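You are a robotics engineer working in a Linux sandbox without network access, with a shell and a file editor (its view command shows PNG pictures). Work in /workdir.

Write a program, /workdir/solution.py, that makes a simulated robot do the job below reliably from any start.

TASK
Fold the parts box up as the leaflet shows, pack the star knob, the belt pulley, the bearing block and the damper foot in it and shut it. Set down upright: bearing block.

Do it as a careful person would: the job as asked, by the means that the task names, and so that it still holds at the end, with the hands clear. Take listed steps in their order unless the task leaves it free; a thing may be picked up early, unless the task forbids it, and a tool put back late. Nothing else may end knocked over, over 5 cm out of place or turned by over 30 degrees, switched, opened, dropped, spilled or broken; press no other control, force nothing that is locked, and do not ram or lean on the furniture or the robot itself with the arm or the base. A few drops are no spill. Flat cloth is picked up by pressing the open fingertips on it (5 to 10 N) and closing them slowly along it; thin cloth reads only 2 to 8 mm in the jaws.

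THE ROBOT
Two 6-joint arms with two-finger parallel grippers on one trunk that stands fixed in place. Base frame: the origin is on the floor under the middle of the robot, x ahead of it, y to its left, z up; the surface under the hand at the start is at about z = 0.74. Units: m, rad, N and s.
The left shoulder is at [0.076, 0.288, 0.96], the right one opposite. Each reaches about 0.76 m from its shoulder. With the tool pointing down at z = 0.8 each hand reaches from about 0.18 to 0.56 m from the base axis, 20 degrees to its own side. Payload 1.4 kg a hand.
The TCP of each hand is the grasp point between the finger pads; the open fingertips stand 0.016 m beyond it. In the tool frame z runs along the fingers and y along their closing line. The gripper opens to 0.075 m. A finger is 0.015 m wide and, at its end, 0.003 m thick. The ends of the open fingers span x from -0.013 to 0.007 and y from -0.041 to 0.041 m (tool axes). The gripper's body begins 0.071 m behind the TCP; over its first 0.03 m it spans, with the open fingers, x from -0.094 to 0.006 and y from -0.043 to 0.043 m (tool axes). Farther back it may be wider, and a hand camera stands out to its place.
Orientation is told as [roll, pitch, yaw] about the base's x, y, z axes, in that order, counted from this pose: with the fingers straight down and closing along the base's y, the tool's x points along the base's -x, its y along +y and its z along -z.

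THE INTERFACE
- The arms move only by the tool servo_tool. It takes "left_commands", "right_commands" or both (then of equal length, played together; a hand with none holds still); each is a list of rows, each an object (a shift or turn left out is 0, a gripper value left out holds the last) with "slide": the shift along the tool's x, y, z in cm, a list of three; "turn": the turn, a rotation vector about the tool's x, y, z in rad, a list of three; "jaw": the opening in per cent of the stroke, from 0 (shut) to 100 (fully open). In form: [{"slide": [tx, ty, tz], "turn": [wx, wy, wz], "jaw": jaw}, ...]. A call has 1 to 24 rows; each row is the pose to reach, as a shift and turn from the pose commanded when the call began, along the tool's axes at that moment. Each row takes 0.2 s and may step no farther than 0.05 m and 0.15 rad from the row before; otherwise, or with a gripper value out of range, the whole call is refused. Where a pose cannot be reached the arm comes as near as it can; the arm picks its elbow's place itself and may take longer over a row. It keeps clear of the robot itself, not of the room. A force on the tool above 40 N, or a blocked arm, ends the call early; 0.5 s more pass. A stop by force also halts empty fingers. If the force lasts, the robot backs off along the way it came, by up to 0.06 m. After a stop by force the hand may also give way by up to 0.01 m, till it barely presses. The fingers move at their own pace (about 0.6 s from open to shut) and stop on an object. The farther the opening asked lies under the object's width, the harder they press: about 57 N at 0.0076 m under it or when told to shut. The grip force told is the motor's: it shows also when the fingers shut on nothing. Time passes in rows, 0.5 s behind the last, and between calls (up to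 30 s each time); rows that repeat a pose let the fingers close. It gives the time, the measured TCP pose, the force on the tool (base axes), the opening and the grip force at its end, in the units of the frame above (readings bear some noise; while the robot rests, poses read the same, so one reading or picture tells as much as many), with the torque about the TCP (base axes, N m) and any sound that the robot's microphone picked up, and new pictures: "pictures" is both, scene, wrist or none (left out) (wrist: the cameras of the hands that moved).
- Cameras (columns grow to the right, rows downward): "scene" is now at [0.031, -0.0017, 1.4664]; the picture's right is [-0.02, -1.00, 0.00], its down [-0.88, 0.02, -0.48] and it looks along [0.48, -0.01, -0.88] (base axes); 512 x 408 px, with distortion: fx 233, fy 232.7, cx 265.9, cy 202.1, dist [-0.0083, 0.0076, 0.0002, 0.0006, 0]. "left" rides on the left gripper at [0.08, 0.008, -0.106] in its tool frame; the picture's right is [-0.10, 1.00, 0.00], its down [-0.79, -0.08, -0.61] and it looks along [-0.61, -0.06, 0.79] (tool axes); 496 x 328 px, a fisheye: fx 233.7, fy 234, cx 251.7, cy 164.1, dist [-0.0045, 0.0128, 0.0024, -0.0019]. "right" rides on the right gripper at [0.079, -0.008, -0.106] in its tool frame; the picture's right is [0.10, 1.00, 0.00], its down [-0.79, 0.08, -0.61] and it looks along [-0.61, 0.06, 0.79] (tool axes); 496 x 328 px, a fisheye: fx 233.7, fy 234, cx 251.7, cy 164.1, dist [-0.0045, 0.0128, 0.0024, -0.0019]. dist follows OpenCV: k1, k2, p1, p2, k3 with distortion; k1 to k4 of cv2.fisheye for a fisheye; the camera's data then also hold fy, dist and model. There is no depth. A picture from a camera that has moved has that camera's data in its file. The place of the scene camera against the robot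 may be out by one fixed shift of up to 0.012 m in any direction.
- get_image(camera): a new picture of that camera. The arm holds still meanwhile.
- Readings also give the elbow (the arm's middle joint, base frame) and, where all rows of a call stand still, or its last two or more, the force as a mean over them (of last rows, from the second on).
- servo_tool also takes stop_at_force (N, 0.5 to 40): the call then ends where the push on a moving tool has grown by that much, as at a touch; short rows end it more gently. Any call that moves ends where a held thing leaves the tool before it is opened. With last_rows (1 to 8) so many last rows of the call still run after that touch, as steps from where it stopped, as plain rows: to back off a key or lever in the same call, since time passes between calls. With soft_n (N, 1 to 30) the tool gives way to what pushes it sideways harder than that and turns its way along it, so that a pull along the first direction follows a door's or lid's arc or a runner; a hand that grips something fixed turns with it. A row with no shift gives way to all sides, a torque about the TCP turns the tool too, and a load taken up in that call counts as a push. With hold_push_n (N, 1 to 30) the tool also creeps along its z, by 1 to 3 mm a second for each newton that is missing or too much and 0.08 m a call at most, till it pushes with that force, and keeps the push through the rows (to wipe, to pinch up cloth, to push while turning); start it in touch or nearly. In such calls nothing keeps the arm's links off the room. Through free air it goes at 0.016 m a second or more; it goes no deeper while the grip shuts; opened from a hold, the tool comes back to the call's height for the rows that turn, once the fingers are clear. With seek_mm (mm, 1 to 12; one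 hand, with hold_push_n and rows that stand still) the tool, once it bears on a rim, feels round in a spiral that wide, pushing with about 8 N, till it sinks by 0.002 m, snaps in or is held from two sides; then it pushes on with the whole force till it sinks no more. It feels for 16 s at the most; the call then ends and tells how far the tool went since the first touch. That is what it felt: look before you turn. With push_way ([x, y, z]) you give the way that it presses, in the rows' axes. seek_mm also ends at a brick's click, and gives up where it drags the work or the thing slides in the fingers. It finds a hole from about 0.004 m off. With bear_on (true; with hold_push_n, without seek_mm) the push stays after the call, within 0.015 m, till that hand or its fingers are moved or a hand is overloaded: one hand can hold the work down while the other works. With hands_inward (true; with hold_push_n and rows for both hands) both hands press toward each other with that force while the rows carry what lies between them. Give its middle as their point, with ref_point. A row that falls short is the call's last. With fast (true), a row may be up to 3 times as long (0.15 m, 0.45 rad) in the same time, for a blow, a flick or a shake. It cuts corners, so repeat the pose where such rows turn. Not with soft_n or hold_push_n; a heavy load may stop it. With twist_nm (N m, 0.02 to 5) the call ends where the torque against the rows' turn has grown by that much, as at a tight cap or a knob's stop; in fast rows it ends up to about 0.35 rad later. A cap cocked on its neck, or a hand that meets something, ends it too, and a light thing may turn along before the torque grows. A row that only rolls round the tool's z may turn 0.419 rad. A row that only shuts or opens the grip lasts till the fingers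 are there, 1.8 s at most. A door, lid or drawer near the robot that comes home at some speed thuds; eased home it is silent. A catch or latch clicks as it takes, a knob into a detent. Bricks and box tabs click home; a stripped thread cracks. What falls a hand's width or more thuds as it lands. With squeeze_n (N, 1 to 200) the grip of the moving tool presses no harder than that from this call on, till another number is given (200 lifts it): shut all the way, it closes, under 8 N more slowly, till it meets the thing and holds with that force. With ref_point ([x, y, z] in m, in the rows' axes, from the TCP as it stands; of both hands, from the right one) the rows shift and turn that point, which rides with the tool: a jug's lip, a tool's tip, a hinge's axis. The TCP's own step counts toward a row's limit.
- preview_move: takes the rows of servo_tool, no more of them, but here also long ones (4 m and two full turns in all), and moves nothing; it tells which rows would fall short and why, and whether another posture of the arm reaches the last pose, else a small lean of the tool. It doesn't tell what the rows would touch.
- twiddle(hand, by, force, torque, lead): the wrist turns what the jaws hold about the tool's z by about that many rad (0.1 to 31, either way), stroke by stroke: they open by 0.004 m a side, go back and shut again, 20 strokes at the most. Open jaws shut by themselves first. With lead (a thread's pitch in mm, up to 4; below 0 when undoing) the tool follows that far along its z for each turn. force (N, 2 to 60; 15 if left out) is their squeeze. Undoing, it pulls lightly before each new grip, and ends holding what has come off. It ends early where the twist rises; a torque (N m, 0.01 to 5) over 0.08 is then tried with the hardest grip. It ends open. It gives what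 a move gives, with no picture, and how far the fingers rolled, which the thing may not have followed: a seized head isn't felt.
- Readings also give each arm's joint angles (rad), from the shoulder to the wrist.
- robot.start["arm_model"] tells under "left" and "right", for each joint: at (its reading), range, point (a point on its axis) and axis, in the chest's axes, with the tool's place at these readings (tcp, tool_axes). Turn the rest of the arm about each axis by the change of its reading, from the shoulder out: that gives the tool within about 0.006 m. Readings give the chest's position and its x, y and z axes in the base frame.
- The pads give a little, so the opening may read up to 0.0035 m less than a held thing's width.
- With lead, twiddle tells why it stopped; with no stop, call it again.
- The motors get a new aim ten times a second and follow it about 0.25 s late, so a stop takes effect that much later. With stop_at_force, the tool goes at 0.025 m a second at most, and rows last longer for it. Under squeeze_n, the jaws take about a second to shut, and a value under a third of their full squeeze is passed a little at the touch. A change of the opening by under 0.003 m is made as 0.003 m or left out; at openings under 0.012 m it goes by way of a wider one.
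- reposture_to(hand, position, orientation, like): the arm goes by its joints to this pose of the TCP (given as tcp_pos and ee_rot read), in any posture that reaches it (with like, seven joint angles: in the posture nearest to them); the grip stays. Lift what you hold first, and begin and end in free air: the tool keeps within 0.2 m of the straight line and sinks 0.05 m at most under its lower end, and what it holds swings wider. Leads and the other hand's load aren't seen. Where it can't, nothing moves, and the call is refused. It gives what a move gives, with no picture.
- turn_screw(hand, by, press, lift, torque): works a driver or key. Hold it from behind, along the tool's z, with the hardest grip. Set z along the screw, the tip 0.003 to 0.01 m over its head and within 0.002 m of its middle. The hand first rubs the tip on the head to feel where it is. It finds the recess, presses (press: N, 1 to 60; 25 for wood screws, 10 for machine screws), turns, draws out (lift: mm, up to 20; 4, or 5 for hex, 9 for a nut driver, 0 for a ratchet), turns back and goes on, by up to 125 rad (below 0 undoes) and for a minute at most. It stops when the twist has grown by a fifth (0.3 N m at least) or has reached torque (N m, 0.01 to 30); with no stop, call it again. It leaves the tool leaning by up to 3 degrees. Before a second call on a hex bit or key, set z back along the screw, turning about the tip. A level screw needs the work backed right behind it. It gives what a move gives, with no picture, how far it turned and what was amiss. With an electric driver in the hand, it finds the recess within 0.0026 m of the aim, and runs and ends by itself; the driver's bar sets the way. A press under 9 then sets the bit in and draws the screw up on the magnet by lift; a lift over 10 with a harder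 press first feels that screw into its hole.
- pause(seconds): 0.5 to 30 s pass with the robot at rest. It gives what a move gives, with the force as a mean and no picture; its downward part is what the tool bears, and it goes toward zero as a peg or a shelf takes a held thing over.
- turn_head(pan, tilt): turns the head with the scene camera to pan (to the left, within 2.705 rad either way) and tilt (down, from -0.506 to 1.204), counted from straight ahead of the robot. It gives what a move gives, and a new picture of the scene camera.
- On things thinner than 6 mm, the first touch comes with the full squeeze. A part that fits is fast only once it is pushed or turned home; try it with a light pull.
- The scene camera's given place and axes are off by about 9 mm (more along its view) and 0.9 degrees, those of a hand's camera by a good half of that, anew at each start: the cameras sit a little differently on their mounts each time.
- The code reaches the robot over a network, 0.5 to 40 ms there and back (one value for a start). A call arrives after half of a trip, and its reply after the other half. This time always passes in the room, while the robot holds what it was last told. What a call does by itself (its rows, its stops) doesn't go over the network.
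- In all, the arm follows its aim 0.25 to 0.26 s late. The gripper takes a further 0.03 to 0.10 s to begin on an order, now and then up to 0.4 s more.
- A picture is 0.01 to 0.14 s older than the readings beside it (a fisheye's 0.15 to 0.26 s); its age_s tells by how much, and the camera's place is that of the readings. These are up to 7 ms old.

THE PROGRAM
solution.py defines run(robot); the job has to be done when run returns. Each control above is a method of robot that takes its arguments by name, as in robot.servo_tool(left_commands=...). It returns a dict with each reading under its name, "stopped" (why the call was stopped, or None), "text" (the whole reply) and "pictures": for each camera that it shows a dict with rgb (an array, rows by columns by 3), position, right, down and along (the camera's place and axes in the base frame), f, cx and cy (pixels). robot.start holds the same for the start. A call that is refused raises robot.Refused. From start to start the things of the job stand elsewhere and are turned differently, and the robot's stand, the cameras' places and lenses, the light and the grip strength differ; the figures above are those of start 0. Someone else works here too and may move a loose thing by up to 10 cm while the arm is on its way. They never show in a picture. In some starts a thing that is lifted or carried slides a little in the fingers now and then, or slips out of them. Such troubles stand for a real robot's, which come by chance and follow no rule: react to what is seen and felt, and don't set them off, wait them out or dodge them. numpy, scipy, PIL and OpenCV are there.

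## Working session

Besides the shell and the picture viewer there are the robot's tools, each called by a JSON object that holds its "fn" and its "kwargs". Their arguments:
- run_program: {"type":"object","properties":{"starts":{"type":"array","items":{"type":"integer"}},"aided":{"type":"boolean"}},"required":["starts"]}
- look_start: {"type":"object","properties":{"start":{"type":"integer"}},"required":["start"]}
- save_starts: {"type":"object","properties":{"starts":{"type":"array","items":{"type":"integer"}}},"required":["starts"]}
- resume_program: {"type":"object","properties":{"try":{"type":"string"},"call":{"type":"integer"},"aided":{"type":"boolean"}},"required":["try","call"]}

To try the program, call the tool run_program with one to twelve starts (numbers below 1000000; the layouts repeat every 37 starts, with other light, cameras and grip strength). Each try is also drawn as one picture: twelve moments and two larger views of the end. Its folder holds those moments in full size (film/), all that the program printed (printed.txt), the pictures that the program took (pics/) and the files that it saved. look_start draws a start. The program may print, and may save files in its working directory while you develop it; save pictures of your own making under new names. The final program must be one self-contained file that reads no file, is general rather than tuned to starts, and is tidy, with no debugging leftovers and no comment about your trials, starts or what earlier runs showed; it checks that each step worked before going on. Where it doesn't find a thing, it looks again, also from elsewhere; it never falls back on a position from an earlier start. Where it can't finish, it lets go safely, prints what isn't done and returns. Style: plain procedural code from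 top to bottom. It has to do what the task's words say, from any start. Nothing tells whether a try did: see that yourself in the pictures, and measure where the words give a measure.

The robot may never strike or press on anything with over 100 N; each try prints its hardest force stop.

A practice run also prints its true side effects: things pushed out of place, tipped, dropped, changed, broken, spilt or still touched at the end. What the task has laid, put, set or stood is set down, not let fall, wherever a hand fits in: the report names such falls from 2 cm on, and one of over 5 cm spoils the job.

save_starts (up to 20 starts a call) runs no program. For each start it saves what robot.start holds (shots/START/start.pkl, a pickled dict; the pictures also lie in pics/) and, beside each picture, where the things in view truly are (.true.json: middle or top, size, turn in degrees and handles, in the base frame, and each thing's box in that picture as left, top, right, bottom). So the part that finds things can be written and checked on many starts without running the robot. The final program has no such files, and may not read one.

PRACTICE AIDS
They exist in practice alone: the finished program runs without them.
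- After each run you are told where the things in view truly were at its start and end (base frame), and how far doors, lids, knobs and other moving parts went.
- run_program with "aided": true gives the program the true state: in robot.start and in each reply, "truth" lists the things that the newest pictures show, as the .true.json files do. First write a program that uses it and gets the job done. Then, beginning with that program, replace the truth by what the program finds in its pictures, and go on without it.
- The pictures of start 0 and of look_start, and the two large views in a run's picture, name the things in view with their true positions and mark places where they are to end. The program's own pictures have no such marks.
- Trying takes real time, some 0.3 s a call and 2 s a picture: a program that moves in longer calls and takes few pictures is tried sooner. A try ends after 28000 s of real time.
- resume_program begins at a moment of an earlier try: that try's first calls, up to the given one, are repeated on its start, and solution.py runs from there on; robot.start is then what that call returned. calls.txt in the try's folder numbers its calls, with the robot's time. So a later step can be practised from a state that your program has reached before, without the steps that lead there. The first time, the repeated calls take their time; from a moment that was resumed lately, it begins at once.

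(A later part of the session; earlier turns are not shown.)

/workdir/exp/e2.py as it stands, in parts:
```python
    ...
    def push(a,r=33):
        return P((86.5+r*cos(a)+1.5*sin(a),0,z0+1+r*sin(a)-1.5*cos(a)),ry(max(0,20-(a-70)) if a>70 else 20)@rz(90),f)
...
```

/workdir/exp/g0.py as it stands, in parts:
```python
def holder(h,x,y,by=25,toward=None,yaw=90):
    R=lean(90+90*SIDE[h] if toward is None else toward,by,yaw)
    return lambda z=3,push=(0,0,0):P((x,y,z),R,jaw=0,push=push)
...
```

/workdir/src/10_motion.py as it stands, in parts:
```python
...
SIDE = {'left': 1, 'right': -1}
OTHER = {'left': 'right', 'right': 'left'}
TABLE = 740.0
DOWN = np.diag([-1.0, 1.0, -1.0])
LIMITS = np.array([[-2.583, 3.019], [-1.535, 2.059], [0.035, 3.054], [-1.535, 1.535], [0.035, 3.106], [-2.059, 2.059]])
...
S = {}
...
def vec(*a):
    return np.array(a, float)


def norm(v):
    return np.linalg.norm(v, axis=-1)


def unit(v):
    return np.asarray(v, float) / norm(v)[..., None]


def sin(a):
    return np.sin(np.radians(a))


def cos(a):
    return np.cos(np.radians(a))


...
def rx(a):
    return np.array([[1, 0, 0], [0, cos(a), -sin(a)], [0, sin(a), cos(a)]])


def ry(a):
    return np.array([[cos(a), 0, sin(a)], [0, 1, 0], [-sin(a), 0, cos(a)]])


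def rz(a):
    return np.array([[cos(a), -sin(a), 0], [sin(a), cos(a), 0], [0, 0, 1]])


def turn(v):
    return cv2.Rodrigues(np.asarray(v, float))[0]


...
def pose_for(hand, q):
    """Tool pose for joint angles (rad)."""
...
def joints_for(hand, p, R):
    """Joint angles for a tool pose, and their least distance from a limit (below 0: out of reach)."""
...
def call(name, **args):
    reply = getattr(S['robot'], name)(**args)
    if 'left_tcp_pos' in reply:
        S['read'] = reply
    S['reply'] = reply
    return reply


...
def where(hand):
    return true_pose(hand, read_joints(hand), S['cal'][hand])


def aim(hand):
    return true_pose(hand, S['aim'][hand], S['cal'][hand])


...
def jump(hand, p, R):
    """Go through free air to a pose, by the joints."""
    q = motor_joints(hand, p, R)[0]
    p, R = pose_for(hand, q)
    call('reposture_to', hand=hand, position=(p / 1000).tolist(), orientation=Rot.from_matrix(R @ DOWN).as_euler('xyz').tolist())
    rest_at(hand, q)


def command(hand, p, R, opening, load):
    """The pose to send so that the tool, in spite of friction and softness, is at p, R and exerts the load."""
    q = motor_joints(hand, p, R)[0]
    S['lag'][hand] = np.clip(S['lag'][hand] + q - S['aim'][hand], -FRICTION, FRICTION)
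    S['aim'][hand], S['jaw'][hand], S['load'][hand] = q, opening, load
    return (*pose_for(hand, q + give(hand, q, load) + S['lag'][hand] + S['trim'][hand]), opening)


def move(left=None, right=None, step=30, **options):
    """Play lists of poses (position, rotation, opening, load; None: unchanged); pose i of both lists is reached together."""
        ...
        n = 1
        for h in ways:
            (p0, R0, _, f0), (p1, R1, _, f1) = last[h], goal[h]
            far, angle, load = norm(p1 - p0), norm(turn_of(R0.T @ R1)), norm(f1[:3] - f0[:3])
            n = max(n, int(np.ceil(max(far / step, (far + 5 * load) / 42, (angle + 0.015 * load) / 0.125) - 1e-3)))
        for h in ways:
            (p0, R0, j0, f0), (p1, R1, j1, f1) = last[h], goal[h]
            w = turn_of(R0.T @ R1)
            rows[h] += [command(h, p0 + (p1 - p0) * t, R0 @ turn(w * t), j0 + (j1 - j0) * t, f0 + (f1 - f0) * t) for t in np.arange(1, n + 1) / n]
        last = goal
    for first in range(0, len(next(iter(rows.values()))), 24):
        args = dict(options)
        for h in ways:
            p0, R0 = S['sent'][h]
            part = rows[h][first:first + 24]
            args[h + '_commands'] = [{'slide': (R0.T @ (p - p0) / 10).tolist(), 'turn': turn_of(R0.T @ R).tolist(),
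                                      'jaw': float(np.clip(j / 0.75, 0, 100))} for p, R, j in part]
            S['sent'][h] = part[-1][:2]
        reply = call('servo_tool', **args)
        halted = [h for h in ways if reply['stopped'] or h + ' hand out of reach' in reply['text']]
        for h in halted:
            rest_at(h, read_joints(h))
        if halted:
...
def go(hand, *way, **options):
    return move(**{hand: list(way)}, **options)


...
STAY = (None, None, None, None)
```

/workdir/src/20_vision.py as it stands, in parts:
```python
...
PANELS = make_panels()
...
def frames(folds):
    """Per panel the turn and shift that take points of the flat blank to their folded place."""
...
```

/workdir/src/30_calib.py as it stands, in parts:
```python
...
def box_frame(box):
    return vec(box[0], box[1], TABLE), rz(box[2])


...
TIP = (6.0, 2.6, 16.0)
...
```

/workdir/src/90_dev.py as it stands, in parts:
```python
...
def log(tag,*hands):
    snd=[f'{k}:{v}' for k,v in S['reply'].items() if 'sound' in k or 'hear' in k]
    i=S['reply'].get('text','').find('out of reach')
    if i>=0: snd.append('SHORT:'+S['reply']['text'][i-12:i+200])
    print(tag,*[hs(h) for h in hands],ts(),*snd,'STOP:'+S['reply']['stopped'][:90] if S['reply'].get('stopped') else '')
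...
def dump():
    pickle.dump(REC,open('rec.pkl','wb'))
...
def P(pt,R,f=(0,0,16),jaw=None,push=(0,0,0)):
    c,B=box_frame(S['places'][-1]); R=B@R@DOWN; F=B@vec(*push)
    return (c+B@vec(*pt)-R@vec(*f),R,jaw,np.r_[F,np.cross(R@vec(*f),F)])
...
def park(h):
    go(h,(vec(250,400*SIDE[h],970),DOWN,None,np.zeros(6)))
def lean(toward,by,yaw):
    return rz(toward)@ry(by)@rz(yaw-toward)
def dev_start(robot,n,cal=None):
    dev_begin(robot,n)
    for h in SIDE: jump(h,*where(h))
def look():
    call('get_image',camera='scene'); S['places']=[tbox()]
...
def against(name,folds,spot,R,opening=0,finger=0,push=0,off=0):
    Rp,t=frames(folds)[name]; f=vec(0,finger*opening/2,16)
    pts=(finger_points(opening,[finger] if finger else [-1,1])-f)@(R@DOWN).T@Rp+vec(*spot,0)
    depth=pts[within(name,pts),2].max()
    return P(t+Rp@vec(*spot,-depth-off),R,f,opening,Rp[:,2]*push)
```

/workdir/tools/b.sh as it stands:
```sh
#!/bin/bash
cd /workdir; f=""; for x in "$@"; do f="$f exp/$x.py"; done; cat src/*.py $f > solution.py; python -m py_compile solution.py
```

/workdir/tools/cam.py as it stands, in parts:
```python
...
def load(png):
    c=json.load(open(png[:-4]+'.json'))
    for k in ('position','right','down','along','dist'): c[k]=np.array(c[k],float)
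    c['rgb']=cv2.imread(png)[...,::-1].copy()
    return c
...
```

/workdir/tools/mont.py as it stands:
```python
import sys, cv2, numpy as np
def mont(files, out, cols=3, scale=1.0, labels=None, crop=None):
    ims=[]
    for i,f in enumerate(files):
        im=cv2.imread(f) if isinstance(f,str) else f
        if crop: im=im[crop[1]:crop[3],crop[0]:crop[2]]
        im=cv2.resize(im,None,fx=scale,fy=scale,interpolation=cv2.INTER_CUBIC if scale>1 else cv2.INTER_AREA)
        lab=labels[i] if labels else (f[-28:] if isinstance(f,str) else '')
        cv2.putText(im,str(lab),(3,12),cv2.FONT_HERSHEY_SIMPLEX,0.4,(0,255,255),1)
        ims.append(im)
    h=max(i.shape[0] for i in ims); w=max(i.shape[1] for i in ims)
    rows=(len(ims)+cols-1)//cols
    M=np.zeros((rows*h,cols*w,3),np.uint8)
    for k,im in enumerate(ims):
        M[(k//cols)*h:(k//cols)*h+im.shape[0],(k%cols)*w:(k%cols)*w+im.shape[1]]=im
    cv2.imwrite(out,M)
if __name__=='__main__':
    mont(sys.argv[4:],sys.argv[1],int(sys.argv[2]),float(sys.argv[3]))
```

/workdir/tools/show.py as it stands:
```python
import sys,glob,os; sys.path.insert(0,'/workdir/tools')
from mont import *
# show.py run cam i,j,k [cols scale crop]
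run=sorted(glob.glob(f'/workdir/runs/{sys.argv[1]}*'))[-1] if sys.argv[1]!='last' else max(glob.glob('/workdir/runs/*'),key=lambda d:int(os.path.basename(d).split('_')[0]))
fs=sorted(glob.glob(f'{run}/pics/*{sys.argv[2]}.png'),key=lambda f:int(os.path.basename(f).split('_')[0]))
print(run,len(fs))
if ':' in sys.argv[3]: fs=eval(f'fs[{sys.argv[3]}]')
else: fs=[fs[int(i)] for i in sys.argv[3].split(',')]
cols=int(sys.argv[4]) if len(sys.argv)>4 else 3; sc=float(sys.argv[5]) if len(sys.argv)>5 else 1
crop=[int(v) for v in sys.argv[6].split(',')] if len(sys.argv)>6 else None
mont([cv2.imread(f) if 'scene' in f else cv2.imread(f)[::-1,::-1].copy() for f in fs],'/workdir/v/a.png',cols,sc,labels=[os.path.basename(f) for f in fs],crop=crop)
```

{"fn": "run_program", "kwargs": {"starts": [32], "aided": true}}

```text
start 32: the program ran to its end; ended at 72 s after 3502 calls; force stops 0; side effects: none; picture: runs/030_start32/film.png
truly, at the start (base frame, m): parts box middle [0.428, 0.115, 0.741], turned -88.0 degrees; star knob middle [0.292, -0.097, 0.756], turned -109.0 degrees; parts box inside top [0.43, 0.115, 0.743], turned -88.0 degrees; belt pulley middle [0.269, -0.165, 0.755], turned -109.0 degrees; bearing block middle [0.385, -0.129, 0.758], turned -19.0 degrees; damper foot middle [0.362, -0.197, 0.756], turned -109.0 degrees; order tray middle [0.328, -0.147, 0.747], turned -109.0 degrees; parts box wall top middle [0.31, 0.111, 0.741], turned to -0.0 degrees (shut 90.0, open 0.0); parts box front wall middle [0.335, 0.112, 0.741], turned to -0.0 degrees (shut 90.0, open 0.0); parts box inner wall middle [0.285, 0.111, 0.741], turned to 0.0 degrees (shut 90.0, open 0.0); parts box right front ear middle [0.336, 0.004, 0.741], turned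 to -0.0 degrees (shut 90.0, open 0.0); parts box left front ear middle [0.33, 0.22, 0.741], turned to -0.0 degrees (shut 90.0, open 0.0); parts box right side middle [0.431, 0.007, 0.741], turned to 0.0 degrees (shut 90.0, open 0.0); parts box left side middle [0.425, 0.223, 0.741], turned to 0.0 degrees (shut 90.0, open 0.0); parts box back wall middle [0.521, 0.117, 0.741], turned to -0.0 degrees (shut 90.0, open 0.0); parts box right back ear middle [0.523, 0.009, 0.741], turned to 0.0 degrees (shut 90.0, open 0.0)
truly, at the end (base frame, m): parts box middle [0.428, 0.115, 0.741], turned -88.0 degrees; star knob middle [0.292, -0.097, 0.756], turned -109.0 degrees; parts box inside top [0.43, 0.115, 0.743], turned -88.0 degrees; belt pulley middle [0.269, -0.165, 0.755], turned -109.0 degrees; bearing block middle [0.385, -0.129, 0.758], turned -19.0 degrees; damper foot middle [0.362, -0.197, 0.756], turned -109.0 degrees; blue t-shirt middle [0.388, -0.399, 0.777], its own corners (two of the hem, then the upper outer ends) [[0.364, -0.428, 0.745], [0.375, -0.369, 0.745], [0.358, -0.31, 0.745], [0.434, -0.445, 0.745]], the middle of its top edge [0.402, -0.372, 0.804], 19% lying open; parts box left front ear middle [0.33, 0.22, 0.741], turned to -0.0 degrees (shut 90.0, open 0.0); shirt basket middle [0.38, -0.39, 0.77], turned -90.0 degrees; parts box left side middle [0.425, 0.223, 0.741], turned to 0.0 degrees (shut 90.0, open 0.0); order tray middle [0.328, -0.147, 0.747], turned -109.0 degrees; parts box front wall middle [0.335, 0.112, 0.741], turned to -0.0 degrees (shut 90.0, open 0.0); parts box wall top middle [0.31, 0.111, 0.741], turned to -0.0 degrees (shut 90.0, open 0.0); parts box inner wall middle [0.285, 0.111, 0.741], turned to 0.0 degrees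 (shut 90.0, open 0.0); parts box left back ear middle [0.518, 0.225, 0.741], turned to 0.0 degrees (shut 90.0, open 0.0); folded blue t-shirt middle [0.355, 0.545, 0.771], turned -89.0 degrees
truly, parts that move: parts box wall top turns from 90 (shut) to 0 (open) degrees: -0 at the start, -0 to -0 on the way, -0 at the end; parts box front wall turns from 90 (shut) to 0 (open) degrees: -0 at the start, -0 to -0 on the way, -0 at the end; parts box inner wall turns from 90 (shut) to 0 (open) degrees: 0 at the start, 0 to 0 on the way, 0 at the end; parts box right front ear turns from 90 (shut) to 0 (open) degrees: -0 at the start, -0 to -0 on the way, -0 at the end; parts box left front ear turns from 90 (shut) to 0 (open) degrees: -0 at the start, -0 to -0 on the way, -0 at the end; parts box right side turns from 90 (shut) to 0 (open) degrees: 0 at the start, 0 to 0 on the way, 0 at the end; parts box left side turns from 90 (shut) to 0 (open) degrees: 0 at the start, 0 to 0 on the way, 0 at the end; parts box back wall turns from 90 (shut) to 0 (open) degrees: -0 at the start, -0 to -0 on the way, -0 at the end
```

```bash
cd /workdir; cat tools/lib.py; cat > tools/cl0.py <<'E'
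import pickle,re,collections
D=pickle.load(open('/workdir/runs/030_start32/clear.pkl','rb'))
c=collections.Counter()
for h,a,d,b,j,k,r in D:
    c[tuple((('own' if kk.startswith(h) else 'other'),re.sub(r'[-\d.]+','#',v.split(';')[0])[:90],v[:8]) for kk,v in r.items())]+=1
for k,v in c.most_common(14): print(v,k)
E
python tools/cl0.py
```

```text
import glob as _g, sys, pickle, time
sys.path.insert(0,'/workdir/tools')
for _f in sorted(_g.glob('/workdir/src/*.py')): exec(compile(open(_f).read(),_f,'exec'))
from mont import mont
def tb(Tr):
    b=Tr['parts box']; a=np.radians(b['yaw'])
    ys=[(np.arctan2(t['axis'][1],t['axis'][0])-a+np.pi/4)%(np.pi/2)-np.pi/4 for n,t in Tr.items() if SHORT.get(n) in('RS','LS','FW','BW','WT','IW')]
    return vec(b['centre'][0]*1000,b['centre'][1]*1000,np.degrees(a+(np.mean(ys) if ys else 0)))
def draw(pic,cam,folds,k=2,col=(0,255,0),im=None):
    if im is None: im=cv2.resize(pic['rgb'][...,::-1],None,fx=k,fy=k,interpolation=cv2.INTER_CUBIC)
    ids,m,d=visible_marks(folds,cam[0])
    for mm,dd,h in zip(m,d,MARKS[4][ids]):
        a,b=(project(pic,cam,np.array([mm-dd*h*.4,mm+dd*h*.4]))+.5)*k-.5
        cv2.line(im,tuple((a*16).astype(int)),tuple((b*16).astype(int)),col,1,cv2.LINE_AA,4)
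    return im
947 (('own', 'row # (row #: the arm would meet the other arm', 'row 4 (r'),)
927 ()
574 (('own', "row # (row #: the arm would meet the robot's body", 'row 4 (r'),)
365 (('own', "row #, # (row #: the arm would meet the robot's body", 'row 3, 4'),)
223 (('own', "row #, #, # (row #: the arm would meet the robot's body", 'row 2, 3'),)
43 (('own', "row # (row #: the arm would meet the robot's body", 'row 3 (r'),)
43 (('other', "row #, # (row #: the arm would meet the robot's body", 'row 3, 4'),)
35 (('own', 'row #, # (row #: joint # at its end (# is at the shoulder)', 'row 3, 4'),)
25 (('other', 'row # (row #: the arm would meet the other arm', 'row 3 (r'), ('own', 'row # (row #: the arm would meet the other arm', 'row 3 (r'))
23 (('own', 'row # (row #: the arm would meet the other arm', 'row 4 (r'), ('other', 'row #, # (row #: the arm would meet the other arm', 'row 3, 4'))
20 (('own', 'row # (row #: the arm would meet the other arm', 'row 4 (r'), ('other', "row #, # (row #: the arm would meet the robot's body", 'row 3, 4'))
20 (('own', 'row # (row #: the arm would meet the other arm', 'row 3 (r'), ('other', 'row # (row #: the arm would meet the other arm', 'row 3 (r'))
18 (('own', 'row #, # (row #: the arm would meet the other arm', 'row 3, 4'), ('other', 'row # (row #: the arm would meet the other arm', 'row 3 (r'))
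17 (('other', 'row #, # (row #: the arm would meet the other arm', 'row 3, 4'), ('own', 'row # (row #: the arm would meet the other arm', 'row 4 (r'))
```

```bash
cd /workdir; cat > tools/cl1.py <<'E'
from lib import *
import re
D=pickle.load(open('/workdir/runs/030_start32/clear.pkl','rb'))
def links(hand,q):
    s,d=SIDE[hand],np.degrees(q); base=rz(-s*d[0])
    o=vec(60,300*s,960)+base@vec(20,0,0); R1=base@ry(d[1]); e=o+R1@vec(0,0,264); R2=base@ry(d[1]+d[2]); w=e+R2@vec(-60,0,245)
    R3=base@ry(d[1]+d[2]+d[3]); w2=w+R3@vec(0,0,74); R4=R3@rx(s*(90-d[4])); p,R=pose_for(hand,q)
    return np.array([o,e,w,w2,p]),np.array([R1,R2,R3,R4,R])
arm=[];body=[]
for h,a,d,b,j,k,r in D:
    v=r.get(h+' hand would fall short')
    if len(r)>(v is not None) or (v and not v.startswith('row 4 (')): continue
    B=links(OTHER[h],joints_for(OTHER[h],*b)[0]); A=lambda t:links(h,joints_for(h,a[0]+unit(d)*t,a[1])[0])
    if v is None:
        arm.append((A(0),B,0)); body.append((A(0),0))
    else:
        m=re.search(r'short by ([\d.]+) m and ([\d.]+) rad',v); t=float(m[1])*1000
        if float(m[2])>0.02 or t>248: continue
        if 'other arm' in v: arm.append((A(t),B,1)); arm.append((A(t+20),B,0))
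        elif 'body' in v: body.append((A(t),1))
print(len(arm),len(body))
init=[(0,0,0,z,45) for z in (20,80,140,200)]+[(1,0,0,0,55),(1,-50,0,20,55)]+[(1,-60,0,z,42) for z in (80,130,180,235)]+[(2,0,y,z,42) for y,z in((-25,30),(25,30),(0,74))]+[(3,0,0,z,42) for z in (0,45)]+[(4,x,y,-95,38) for x in(-70,-15) for y in(-25,25)]+[(4,45,0,-115,28),(4,85,0,-115,35),(4,-40,0,-50,40),(4,-10,0,-10,25)]
L=np.array([i[0] for i in init]); X=np.array([i[1:] for i in init],float); X0=X.copy()
PA=np.array([a[0][0] for a in arm])[:,L];RA=np.array([a[0][1] for a in arm])[:,L];PB=np.array([a[1][0] for a in arm])[:,L];RB=np.array([a[1][1] for a in arm])[:,L];on=np.array([a[2] for a in arm])>0
m1=m2=0*X; N=np.arange(len(on))
for it in range(1,901):
    a=PA+np.einsum('nsij,sj->nsi',RA,X[:,:3]); b=PB+np.einsum('nsij,sj->nsi',RB,X[:,:3])
    d2=(a*a).sum(2)[:,:,None]+(b*b).sum(2)[:,None]-2*a@b.transpose(0,2,1)
    d=np.sqrt(d2)-X[:,3][:,None]-X[:,3]
    i,j=np.unravel_index(d.reshape(len(d),-1).argmin(1),d.shape[1:]); e=d[N,i,j]
    r=np.where(on,e,np.minimum(e,0)); g=np.clip(r,-5,5); u=unit(a[N,i]-b[N,j])
    G=(X-X0)*0.03
    np.add.at(G,i,np.c_[np.einsum('nij,ni->nj',RA[N,i],u),-np.ones(len(g))]*g[:,None]); np.add.at(G,j,np.c_[-np.einsum('nij,ni->nj',RB[N,j],u),-np.ones(len(g))]*g[:,None])
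    m1=.9*m1+.1*G; m2=.99*m2+.01*G*G; X=X-0.6*(1-it/950)*m1/(np.sqrt(m2/(1-.99**it))+1)
    if it%300==0 or it==1: print(it,np.percentile(e[on],[1,5,25,50,75,95,99]),(e[~on]<-3).mean())
print(np.c_[L,X.round(),np.bincount(np.r_[i[on],j[on]],minlength=len(L))].astype(int).tolist())
pickle.dump((L,X,body),open('/workdir/v/spheres.pkl','wb'))
PA=np.array([a[0][0] for a in body])[:,L];RA=np.array([a[0][1] for a in body])[:,L];on=np.array([a[1] for a in body])>0
a=PA+np.einsum('nsij,sj->nsi',RA,X[:,:3])
def dist(x):
    lo,hi=vec(-200,-x[3],x[1]),vec(x[0],x[3],x[2])
    q=np.maximum(lo-a,a-hi); return (norm(np.maximum(q,0))+np.minimum(q.max(-1),0)-X[:,3])[:,2:].min(1)
f=least_squares(lambda x:np.where(on,dist(x),np.minimum(dist(x),0)),[160,860,900,450],loss='soft_l1',f_scale=3)
print(f.x,np.percentile(dist(f.x)[on],[1,5,25,50,75,95,99]),on.sum())
E
python tools/cl1.py
```

```text
2799 1500
1 [-60.5 -50.6 -27.4  -6.6  12.6  40.6  61.3] 0.31561996779388085
300 [-11.8  -8.2  -2.8   0.4   4.   18.1  39.3] 0.031132581857219538
600 [-12.   -8.1  -2.8   0.3   3.8  17.7  38.6] 0.02844873859366613
900 [-12.   -8.1  -2.8   0.3   3.7  17.7  38.6] 0.027911969940955447
[[0, -1, -1, 22, 46, 2], [0, -4, 5, 80, 39, 1], [0, -4, 0, 140, 41, 1], [0, -6, 5, 200, 47, 4], [1, 18, -5, 0, 51, 4], [1, -56, 2, 7, 86, 23], [1, -58, 1, 86, 36, 4], [1, -66, -5, 196, 40, 60], [1, -31, 4, 195, 25, 26], [1, -70, 13, 243, 37, 50], [2, -67, 0, 70, 38, 872], [2, -2, 0, 12, 48, 196], [2, -11, 2, 83, 29, 52], [3, 7, 0, -10, 30, 46], [3, 9, 3, 15, 23, 3], [4, -84, -60, -57, 12, 136], [4, -60, 23, -128, 11, 20], [4, -45, -20, -135, 13, 33], [4, -37, 7, -116, 5, 7], [4, 36, 7, -110, 10, 36], [4, 93, 1, -120, 8, 134], [4, -78, 58, -51, 13, 134], [4, 8, -23, 32, 10, 28]]
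[167.9 769.4 862.2 490.9] [-25.6 -18.9  -6.7  -0.3  14.3  37.4  53.1] 573
```

```bash
cd /workdir; python - <<'E'
s=open('tools/cl1.py').read()
a=s[:s.index('init=')]
b='''
init=[(0,0,0,z,42) for z in (20,80,140,200)]+[(1,0,0,0,50),(1,-50,0,10,55)]+[(1,-60,0,z,38) for z in (70,115,160,200,245)]+[(2,-70,y,z,30) for y in (-12,12) for z in (55,90)]+[(2,0,y,z,35) for y,z in((-20,10),(20,10),(0,74))]+[(2,-40,0,30,30)]+[(3,0,0,z,32) for z in (-10,35)]+[(4,x,y,z,20) for x in(-82,-10) for y in(-45,45) for z in (-60,-90)]+[(4,-44,0,-125,35),(4,45,0,-115,20),(4,90,-10,-118,20),(4,90,10,-118,20),(4,-40,0,-35,25),(4,0,25,5,15),(4,0,-25,5,15)]
L=np.array([i[0] for i in init]); X=np.array([i[1:] for i in init],float); X0=X.copy()
st=lambda D,k:(np.array([a[k][0] for a in D])[:,L],np.array([a[k][1] for a in D])[:,L])
(PA,RA),(PB,RB),(PC,RC)=st(arm,0),st(arm,1),st(body,0); on=np.array([a[2] for a in arm])>0; onb=np.array([a[1] for a in body])>0
m1=m2=0*X; N=np.arange(len(on)); M=np.arange(len(onb)); box=vec(160,840,880)
for it in range(1,1201):
    a=PA+np.einsum('nsij,sj->nsi',RA,X[:,:3]); b=PB+np.einsum('nsij,sj->nsi',RB,X[:,:3])
    d2=(a*a).sum(2)[:,:,None]+(b*b).sum(2)[:,None]-2*a@b.transpose(0,2,1)
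    d=np.sqrt(d2)-X[:,3][:,None]-X[:,3]
    i,j=np.unravel_index(d.reshape(len(d),-1).argmin(1),d.shape[1:]); e=d[N,i,j]
    r=np.where(on,e,np.minimum(e,0)); g=np.clip(r,-5,5); u=unit(a[N,i]-b[N,j])
    G=(X-X0)*0.1
    np.add.at(G,i,np.c_[np.einsum('nij,ni->nj',RA[N,i],u),-np.ones(len(g))]*g[:,None]); np.add.at(G,j,np.c_[-np.einsum('nij,ni->nj',RB[N,j],u),-np.ones(len(g))]*g[:,None])
    c=PC+np.einsum('nsij,sj->nsi',RC,X[:,:3]); v=c-np.clip(c,[-300,-500,box[1]],[box[0],500,box[2]]); d=norm(v)-X[:,3]; d[:,:2]=99
    k=d.argmin(1); eb=d[M,k]; g=np.clip(np.where(onb,eb,np.minimum(eb,0)),-5,5); u=unit(v[M,k]+1e-9)
    np.add.at(G,k,np.c_[np.einsum('nij,ni->nj',RC[M,k],u),-np.ones(len(g))]*g[:,None])
    box=box+np.clip(vec(g@u[:,0],g@np.minimum(u[:,2],0),g@np.maximum(u[:,2],0))*.003,-.5,.5)
    m1=.9*m1+.1*G; m2=.99*m2+.01*G*G; X=X-0.6*(1-it/1250)*m1/(np.sqrt(m2/(1-.99**it))+1)
    if it%600==0: print(it,np.percentile(e[on],[1,5,25,50,75,95,99]),(e[~on]<-3).mean(),box,np.percentile(eb[onb],[1,5,25,50,75,95,99]))
print(np.c_[L,X.round(),np.bincount(np.r_[i[on],j[on],k[onb]],minlength=len(L))].astype(int).tolist())
pickle.dump((L,X,box),open('/workdir/v/spheres.pkl','wb'))
'''
open('tools/cl1.py','w').write(a+b)
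E
python tools/cl1.py
```

```text
2799 1500
600 [-7.8 -4.8 -1.9  0.2  2.5  7.1 14.9] 0.02254428341384863 [162.8 785.  861.6] [-5.8 -4.7 -2.2 -0.2  2.2 10.2 38.9]
1200 [-7.8 -4.7 -1.9  0.2  2.5  7.1 15. ] 0.023617820719269995 [162.8 784.7 861.5] [-5.7 -4.7 -2.1 -0.2  2.2 10.1 38.9]
[[0, 2, -1, 19, 44, 2], [0, -2, 2, 80, 39, 1], [0, -5, 1, 140, 37, 1], [0, -1, 2, 200, 42, 3], [1, 14, 0, -5, 56, 5], [1, -48, -36, 24, 48, 12], [1, -57, 40, 43, 40, 11], [1, -45, -7, 110, 24, 9], [1, -82, -8, 180, 25, 6], [1, -59, -1, 202, 41, 75], [1, -65, 1, 248, 41, 39], [2, -73, -6, 48, 24, 123], [2, -81, -14, 82, 18, 226], [2, -75, 9, 50, 24, 167], [2, -81, 12, 84, 20, 266], [2, -2, -6, 6, 44, 90], [2, -3, 8, 8, 42, 82], [2, -46, 1, 79, 28, 78], [2, -18, -14, 31, 24, 23], [3, -1, 0, -9, 31, 66], [3, 0, 0, 17, 29, 51], [4, -86, -60, -55, 9, 142], [4, -95, -27, -91, 4, 23], [4, -91, 58, -58, 8, 137], [4, -98, 17, -95, 4, 33], [4, 1, -62, -45, 5, 73], [4, 7, -51, -73, 5, 36], [4, -30, 62, -28, 5, 52], [4, 5, 58, -55, 7, 77], [4, -48, 0, -147, 27, 34], [4, 38, 6, -124, 5, 16], [4, 93, 1, -123, 9, 190], [4, 75, -5, -104, 5, 40], [4, -55, -5, -12, 3, 25], [4, 5, 41, 10, 5, 112], [4, 3, -42, 8, 7, 119]]
```

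```bash
cd /workdir
cat > tools/design.py <<'E'
from lib import *
SL,SX,SBOX=pickle.load(open('/workdir/v/spheres.pkl','rb'))
S.update(cal={h:np.zeros(15) for h in SIDE},places=[vec(400,100,-90)])
def spheres(hand,q):
    s,d=SIDE[hand],np.degrees(q); base=rz(-s*d[0])
    o=vec(60,300*s,960)+base@vec(20,0,0); R1=base@ry(d[1]); e=o+R1@vec(0,0,264); R2=base@ry(d[1]+d[2]); w=e+R2@vec(-60,0,245)
    R3=base@ry(d[1]+d[2]+d[3]); w2=w+R3@vec(0,0,74); R4=R3@rx(s*(90-d[4])); p,R=pose_for(hand,q)
    return np.array([o,e,w,w2,p])[SL]+np.einsum('sij,sj->si',np.array([R1,R2,R3,R4,R])[SL],SX[:,:3])
def grid(*a): return np.stack(np.meshgrid(*a),-1).reshape(-1,3)
BODY=np.vstack([grid(np.linspace(-94,6,7),np.linspace(-45,45,7),[-71]),grid(np.linspace(-94,6,7),[-55,55],[-85,-110]),grid([-94,6],np.linspace(-45,45,5),[-90,-110]),grid([30,65,102],[-20,0,20],[-95,-130])])
def hand_points(opening,h0=6):
    h,u,v=[a.ravel() for a in np.meshgrid(np.arange(h0,86,5),np.linspace(0,1,6),[0,1])]
    return np.vstack([BODY]+[np.stack([6-u*(13+h),s*(opening/2+v*(2.6+0.27*h)),16-h],1) for s in (1,-1)])
def panel_gap(pts,folds,skip=()):
    best=(99,'')
    for n,(R,t) in frames(folds).items():
        if n in skip or (abs(R[2,2]-1)<1e-6 and abs(t[2])<1e-6): continue
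        a=(pts-t)@R; o=np.array(PANELS[n][3],float)
        if n=='inner': o=o[[0,1,10,11]]
        way=unit(np.roll(o,-1,0)-o); d=a[:,None,:2]-o
        out=np.maximum(-(way[:,0]*d[...,1]-way[:,1]*d[...,0]).min(1),0)
        best=min(best,(np.hypot(out,a[:,2]-1.5).min()-1.5,n))
    return best
def margins(poses,folds=None,skip={}):
    "poses {hand:(p,R,opening,..)} -> dict of margins in mm"
    m={}; sp={}
    c,B=box_frame(S['places'][-1])
    for h,(p,R,j,*_) in poses.items():
        q,room=joints_for(h,p,R); k=h[0]
        lim=np.minimum(q-LIMITS[:,0],LIMITS[:,1]-q); lim[2]=9
        m[k+'q%d'%(lim.argmin()+1)]=np.degrees(lim.min())*2-10
        w=p-R@vec(44,0,166.3)-vec(60,300*SIDE[h],960); ph=q[1:4].sum()
        m[k+'reach']=516.2-np.hypot(np.hypot(*w[:2])-20-74*np.sin(ph),w[2]-74*np.cos(ph))-15
        sp[h]=spheres(h,q)
        m[k+'plate']=(norm(sp[h]-np.clip(sp[h],[-300,-500,SBOX[1]],[SBOX[0],500,SBOX[2]]))-SX[:,3])[2:].min()-8
        m[k+'table']=min((p+BODY@R.T)[:,2].min(),(sp[h][:,2]-SX[:,3])[:21].min())-TABLE-20
        if folds is not None:
            g,n=panel_gap((p+hand_points(j or 0)@R.T-c)@B,folds,skip.get(h,())); m[k+':'+n]=(g-4)*3
    if len(sp)==2: m['arms']=(norm(sp['left'][:,None]-sp['right'])-SX[:,3][:,None]-SX[:,3]).min()-12
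    return m
def worst(keys,x,places):
    w={}
    for pl in places:
        S['places']=[vec(*pl)]
        for i,k in enumerate(keys(*x)):
            for n,v in margins(*k).items():
                if v<w.get(n,(999,))[0]: w[n]=(round(v),pl[1],i)
    return sorted((v,n) for n,v in w.items())
def search(keys,lo,hi,places,n=500,seed=0,cap=40):
    rng=np.random.default_rng(seed); lo,hi=vec(*lo),vec(*hi)
    def sc(x):
        w=worst(keys,x,places); v=np.minimum([a[0][0] for a in w],cap); return -8*np.log(np.exp(-v/8).sum())
    pop=[(sc(x),tuple(x)) for x in rng.uniform(lo,hi,(n//3,len(lo)))]
    for i in range(2*n//3):
        pop=sorted(pop)[-5:]; x=np.clip(pop[rng.integers(5)][1]+rng.normal(size=len(lo))*(hi-lo)*.15*(1-i/(.7*n))*(rng.random(len(lo))<.5),lo,hi); pop.append((sc(x),tuple(x)))
    x=np.round(max(pop)[1]); print(x,worst(keys,x,places)[:4]); return x
E
cat > tools/d1.py <<'E'
from design import *
F={'left side':80,'right side':80,'left front ear':88,'right front ear':88}
for w,h,yaw in (('left','right',0),('right','left',180)):
  def keys(bx,X,side,hx,hy,tw,by,hyaw):
    S['places'][-1][0]=bx
    H=P((hx,hy,3),lean(tw,by,hyaw),jaw=0); R=lambda t:ry(side)@lean(-90,t,yaw)
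    return [({h:H,w:P((X,-158,0),R(6),jaw=30)},F),({h:H,w:P((X,-60,50),R(0),jaw=30)},F),({h:H,w:P((X,-68,12),R(0),jaw=10)},None)]
  for y in (30,130,240):
    print(w,y,end=' '); search(keys,(370,-50,-30,-60,-10,-180,0,-180),(440,50,30,60,45,180,50,360),[(400,y,-90)],600)
E
cd tools; time python d1.py
```

```text
left 30 [437. -32. -29.  58.   6. -54.  12.  96.] [((15, 30, 1), 'l:left front ear'), ((17, 30, 2), 'arms'), ((25, 30, 0), 'ltable'), ((27, 30, 1), 'r:right side')]
left 130 [437. -31. -28.  43.  24. -51.  27.  96.] [((14, 130, 2), 'arms'), ((16, 130, 1), 'l:left front ear'), ((28, 130, 0), 'ltable'), ((32, 130, 0), 'r:right side')]
left 240 [ 413.  -33.  -25.   21.   14.    1.   36. -117.] [((9, 240, 0), 'lplate'), ((9, 240, 1), 'arms'), ((16, 240, 1), 'l:left front ear'), ((17, 240, 0), 'rreach')]
right 30 [ 440.   13.   21.  -27.   38. -177.   22.   86.] [((18, 30, 2), 'arms'), ((38, 30, 0), 'rplate'), ((41, 30, 0), 'lreach'), ((41, 30, 1), 'r:right front ear')]
right 130 [ 432.   26.   29.  -42.   32. -158.   25.   43.] [((18, 130, 1), 'arms'), ((19, 130, 1), 'r:right front ear'), ((25, 130, 0), 'rtable'), ((28, 130, 0), 'l:left side')]
right 240 [ 419.   42.   30.  -32.   45. -174.   28.   37.] [((8, 240, 1), 'r:right front ear'), ((11, 240, 1), 'rreach'), ((17, 240, 0), 'rplate'), ((23, 240, 0), 'rtable')]
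real	0m26.920s
user	0m26.860s
sys	0m0.063s
```

```bash
cd /workdir; python - <<'E'
s=open('src/10_motion.py').read()
s=s.replace("rows[h] += [command(h, p0 + (p1 - p0) * t, R0 @ turn(w * t), j0 + (j1 - j0) * t, f0 + (f1 - f0) * t) for t in","rows[h] += [(p0 + (p1 - p0) * t, R0 @ turn(w * t), j0 + (j1 - j0) * t, f0 + (f1 - f0) * t) for t in")
s=s.replace("part = rows[h][first:first + 24]","part = [command(h, *row) for row in rows[h][first:first + 24]]")
open('src/10_motion.py','w').write(s)
s=open('src/90_dev.py').read()
s=s.replace("""snd.append('SHORT:'+S['reply']['text'][i-12:i+200])""","""snd.append('SHORT:'+S['reply']['text'][i-11:i]+S['reply']['text'][i+48:i+125])""")
s+='''def corner(R,y=0):
    return min(((6,y,16),(-7,y,16)),key=lambda f:(R@DOWN@f)[2])
def via(h,pose):
    p,R=aim(h); go(h,(vec(*p[:2],max(p[2],860)),None,None,np.zeros(6)))
    jump(h,*pose[:2])
'''
open('src/90_dev.py','w').write(s)
E
cat > exp/g1.py <<'E'
def chain(f,r,i,s=41.5,under=-1.5):
    R,t=frames({'front':f,'rim':r,'inner':i})['inner']
    return (t+R@vec(0,-121.5-s,-under))[1:]
def front_lift(N=15,X=26):
    w,h='right','left'
    hold=holder(h,-42,32,25,toward=-158,yaw=43)
    R=ry(26)@lean(-90,6,180); f=corner(R,15)
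    at=lambda y,z,fy=0,fz=0:P((X,y,z),R,f,30,(0,fy,fz))
    via(h,hold(90)); via(w,at(-170,90))
    move(**{h:[hold(80),hold(8)],w:[at(-170,80),at(-170,8)]}); log('pre',w,h)
    go(h,hold(),hold(push=(0,0,-25)),step=10)
    go(w,at(-169,0),at(-169,0,0,-5),at(-161,0,9,-5),step=5)
    way=[at(-161,0,N,-3)]
    for a in (2,5,10,15,20):
        y,z=chain(a,a*.55,a*.5)
        way.append(at(y+1,z-1.5,N*(1-a/60),1))
    move(**{h:[hold(push=(0,-N*.6,-28))],w:way+[STAY]*2},step=4,pictures='wrist'); log('up',w,h)
    call('pause',seconds=3); 
    move(**{h:[hold(push=(0,0,-22))],w:[at(y-4,z-10),at(-175,25)]},step=8,pictures='wrist'); log('free',w)
def front_roll(X=26):
    w,h='right','left'
    R=ry(26)@lean(-90,8,180); g=30
    def on(f,r,i,s,push=2,off=0): return against('inner',{'front':f,'rim':r,'inner':i},(X,-121.5-s),R,g,-1,push,off)
    go(w,P((X,-172,8),R,(0,-15,16),g),step=15)
    for k in ((12,6,5,30,0),(25,14,12,25),(45,22,18,22),(70,30,24,21),(90,38,30,20),(92,45,45,20)):
        go(w,on(*k),step=6,pictures='wrist'); log(k,w)
def run(robot):
    dev_start(robot,32); look()
    front_lift(); front_roll()
E
tools/b.sh g0 g1
```

```text
(no output)
```

{"fn": "resume_program", "kwargs": {"try": "025_start32", "call": 51, "aided": true}}

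```text
start 32: the program ran to its end; ended at 138 s after 20 calls; force stops 1, the hardest at 57 N; side effects: order box is still touched; picture: runs/031_start32/film.png
truly, at the start (base frame, m): parts box middle [0.428, 0.115, 0.741], turned -88.0 degrees; star knob middle [0.292, -0.097, 0.756], turned -109.0 degrees; parts box inside top [0.43, 0.115, 0.743], turned -88.0 degrees; belt pulley middle [0.269, -0.165, 0.755], turned -109.0 degrees; bearing block middle [0.385, -0.129, 0.758], turned -19.0 degrees; damper foot middle [0.362, -0.197, 0.756], turned -109.0 degrees; order tray middle [0.328, -0.147, 0.747], turned -109.0 degrees; parts box wall top middle [0.31, 0.111, 0.741], turned to -0.0 degrees (shut 90.0, open 0.0); parts box front wall middle [0.335, 0.112, 0.741], turned to -0.0 degrees (shut 90.0, open 0.0); parts box inner wall middle [0.285, 0.111, 0.741], turned to 0.0 degrees (shut 90.0, open 0.0); parts box right front ear middle [0.336, 0.004, 0.741], turned to -0.0 degrees (shut 90.0, open 0.0); parts box left front ear middle [0.33, 0.22, 0.741], turned to -0.0 degrees (shut 90.0, open 0.0); parts box right side middle [0.431, 0.007, 0.741], turned to 0.0 degrees (shut 90.0, open 0.0); parts box left side middle [0.425, 0.223, 0.741], turned to 0.0 degrees (shut 90.0, open 0.0); parts box back wall middle [0.521, 0.117, 0.741], turned to -0.0 degrees (shut 90.0, open 0.0); parts box right back ear middle [0.523, 0.009, 0.741], turned to 0.0 degrees (shut 90.0, open 0.0)
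truly, at the end (base frame, m): parts box middle [0.428, 0.114, 0.741], turned -88.0 degrees; star knob middle [0.292, -0.097, 0.756], turned -109.0 degrees; parts box inside top [0.429, 0.114, 0.743], turned -88.0 degrees; belt pulley middle [0.269, -0.165, 0.755], turned -109.0 degrees; bearing block middle [0.385, -0.129, 0.758], turned -19.0 degrees; damper foot middle [0.362, -0.197, 0.756], turned -109.0 degrees; parts box right front ear middle [0.361, 0.048, 0.768], turned to 89.6 degrees (shut 90.0, open 0.0); parts box left side middle [0.425, 0.205, 0.763], turned to 79.1 degrees (shut 90.0, open 0.0); parts box front wall middle [0.334, 0.112, 0.742], turned to 0.8 degrees (shut 90.0, open 0.0); parts box left back ear middle [0.517, 0.208, 0.762], turned to -1.3 degrees (shut 90.0, open 0.0); parts box wall top middle [0.309, 0.111, 0.742], turned to -0.5 degrees (shut 90.0, open 0.0); parts box back wall middle [0.521, 0.117, 0.742], turned to 0.0 degrees (shut 90.0, open 0.0); parts box right side middle [0.43, 0.024, 0.763], turned to 78.9 degrees (shut 90.0, open 0.0); parts box left front ear middle [0.356, 0.176, 0.768], turned to 87.3 degrees (shut 90.0, open 0.0); parts box inner wall middle [0.285, 0.11, 0.742], turned to -0.2 degrees (shut 90.0, open 0.0); parts box right back ear middle [0.523, 0.026, 0.762], turned to -1.3 degrees (shut 90.0, open 0.0)
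truly, parts that move: parts box wall top turns from 90 (shut) to 0 (open) degrees: -0 at the start, -0.5 to -0 on the way, -0.5 at the end; parts box front wall turns from 90 (shut) to 0 (open) degrees: -0 at the start, -0 to 0.8 on the way, 0.8 at the end; parts box inner wall turns from 90 (shut) to 0 (open) degrees: 0 at the start, -0.2 to 0 on the way, -0.2 at the end; parts box right front ear turns from 90 (shut) to 0 (open) degrees: -0 at the start, -0 to 89.6 on the way, 89.6 at the end; parts box left front ear turns from 90 (shut) to 0 (open) degrees: -0 at the start, -0 to 87.4 on the way, 87.3 at the end; parts box right side turns from 90 (shut) to 0 (open) degrees: 0 at the start, 0 to 79 on the way, 78.9 at the end; parts box left side turns from 90 (shut) to 0 (open) degrees: 0 at the start, 0 to 79.1 on the way, 79.1 at the end; parts box back wall turns from 90 (shut) to 0 (open) degrees: -0 at the start, -0 to 0.1 on the way, 0 at the end
pre r e[-0.9 -0.2 -0.6] F[1 0 2] g30 l e[ 1.1 -1.3  0. ] F[ 1 -2  1] g0 [427 115 -88] RS79 LS79 RFE90 LFE87 RBE-1 LBE-1 
up r e[-5.5 25.2  9.6] F[ 0  0 -1] g30 l e[ -0.5 -11.   -8.4] F[-2  6 26] g0 [428 114 -88] RS79 LS79 RFE90 LFE87 RBE-1 LBE-1 FW1 WT-0 
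free r e[ 0.7 -0.4 -1.4] F[-3  1  0] g30 [428 114 -88] RS79 LS79 RFE90 LFE87 LBE-1 FW1 WT-0 
(12, 6, 5, 30, 0) r e[0. 0. 0.] F[ 5  0 16] g30 [428 114 -88] RS79 LS79 RFE90 LFE87 LBE-1 FW1 WT-0 STOP:stopped in row 5 (right hand): the force on the tool passed its limit at 57 N (the reading
(25, 14, 12, 25) r e[-0.1  5.2 -2.9] F[ 2 -1  0] g30 [428 114 -88] RS79 LS79 RFE90 LFE87 LBE-1 FW1 WT-0 
(45, 22, 18, 22) r e[ 0.   5.4 -2.7] F[ 2 -2  0] g30 [428 114 -88] RS79 LS79 RFE90 LFE87 RBE-1 LBE-1 FW1 WT-0 
(70, 30, 24, 21) r e[ 2.2  2.  -5.9] F[ 2 -2  1] g30 [428 114 -88] RS79 LS79 RFE90 LFE87 RBE-1 LBE-1 FW1 WT-0 
(90, 38, 30, 20) r e[ 4.1 -0.8 -8.1] F[ 3 -2  0] g30 [428 114 -88] RS79 LS79 RFE90 LFE87 RBE-1 LBE-1 FW1 WT-0 
(92, 45, 45, 20) r e[ 5.  -2.9 -9.2] F[ 2 -2  1] g30 [428 114 -88] RS79 LS79 RFE90 LFE87 RBE-1 LBE-1 FW1 WT-0
```

```bash
cd /workdir; ls runs/031*/pics; python tools/show.py last right 0:4 2 1.3
```

```text
070_scene.json
070_scene.png
073_scene.json
073_scene.png
082_left.json
082_left.png
082_right.json
082_right.png
085_left.json
085_left.png
085_right.json
085_right.png
087_right.json
087_right.png
088_right.json
088_right.png
089_right.json
089_right.png
091_right.json
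091_right.png
092_right.json
092_right.png
093_right.json
093_right.png
/workdir/runs/031_start32 8
```

View /workdir/v/a.png

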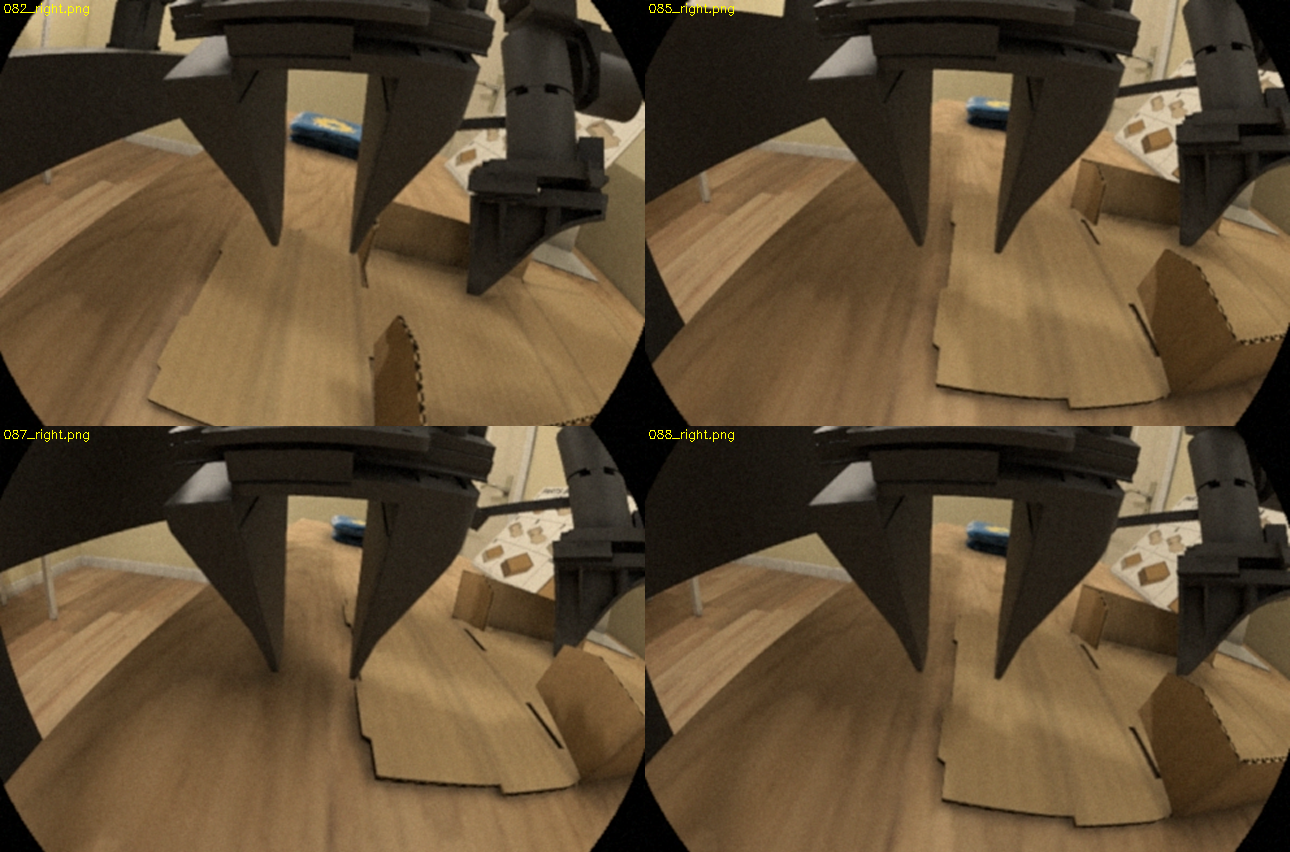

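```bash
cd /workdir
cat >> src/90_dev.py <<'E'
def swung(pose,about,Q,shift=(0,0,0),push=None):
    c,B=box_frame(S['places'][-1]); o=c+B@vec(*about); W=B@Q@B.T
    return (o+W@(pose[0]-o)+B@vec(*shift),W@pose[1],None,pose[3] if push is None else np.r_[B@vec(*push),0,0,0])
E
cat > exp/g1.py <<'E'
def front_tip(top=50):
    h='left'
    go('right',(aim('right')[0]+[0,-60,40],None,None,None)); park('right')
    R=rx(-15)@lean(180,11,90)
    at=lambda up,jaw:P((-86.5-(22+up)*.19,-38,23+up),R,(0,0,0),jaw)
    via(h,at(80,26)); go(h,at(60,26),at(0,26),step=15,pictures='wrist')
    go(h,at(0,0),STAY,STAY,STAY,squeeze_n=40,pictures='wrist'); log('grip',h)
    g=at(0,0)
    for a in (top/2,top):
        go(h,*[swung(g,(0,-71.6,0),rx(t),(0,0,3)) for t in (a-top/4,a)],step=10,pictures='both'); log(a,h)
    call('pause',seconds=3)
    go(h,*[swung(g,(0,-71.6,0),rx(t),(0,0,1)) for t in np.linspace(top,0,6)],step=15)
    go(h,at(0,26),STAY,STAY,at(70,26)); look(); log('tipped')
def front_roll(X=26):
    w,h='right','left'
    hold=holder(h,-42,32,25,toward=-158,yaw=43)
    R=ry(26)@lean(-90,8,180); g=30
    def on(f,r,i,s,push=2,off=0): return against('inner',{'front':f,'rim':r,'inner':i},(X,-121.5-s),R,g,-1,push,off)
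    go(h,hold(90),hold(8)); go(h,hold(),hold(push=(0,0,-20)),step=10)
    via(w,P((X,-175,90),R,(0,-15,16),g))
    go(w,P((X,-175,15),R,(0,-15,16),g),step=15)
    for k in ((25,6,5,25,0),(45,22,18,22),(70,30,24,21),(90,38,30,20),(92,45,45,20)):
        go(w,on(*k),step=6,pictures='wrist'); log(k,w)
def run(robot):
    dev_start(robot,32); look()
    front_tip(); front_roll()
E
tools/b.sh g0 g1
```

```text
(no output)
```

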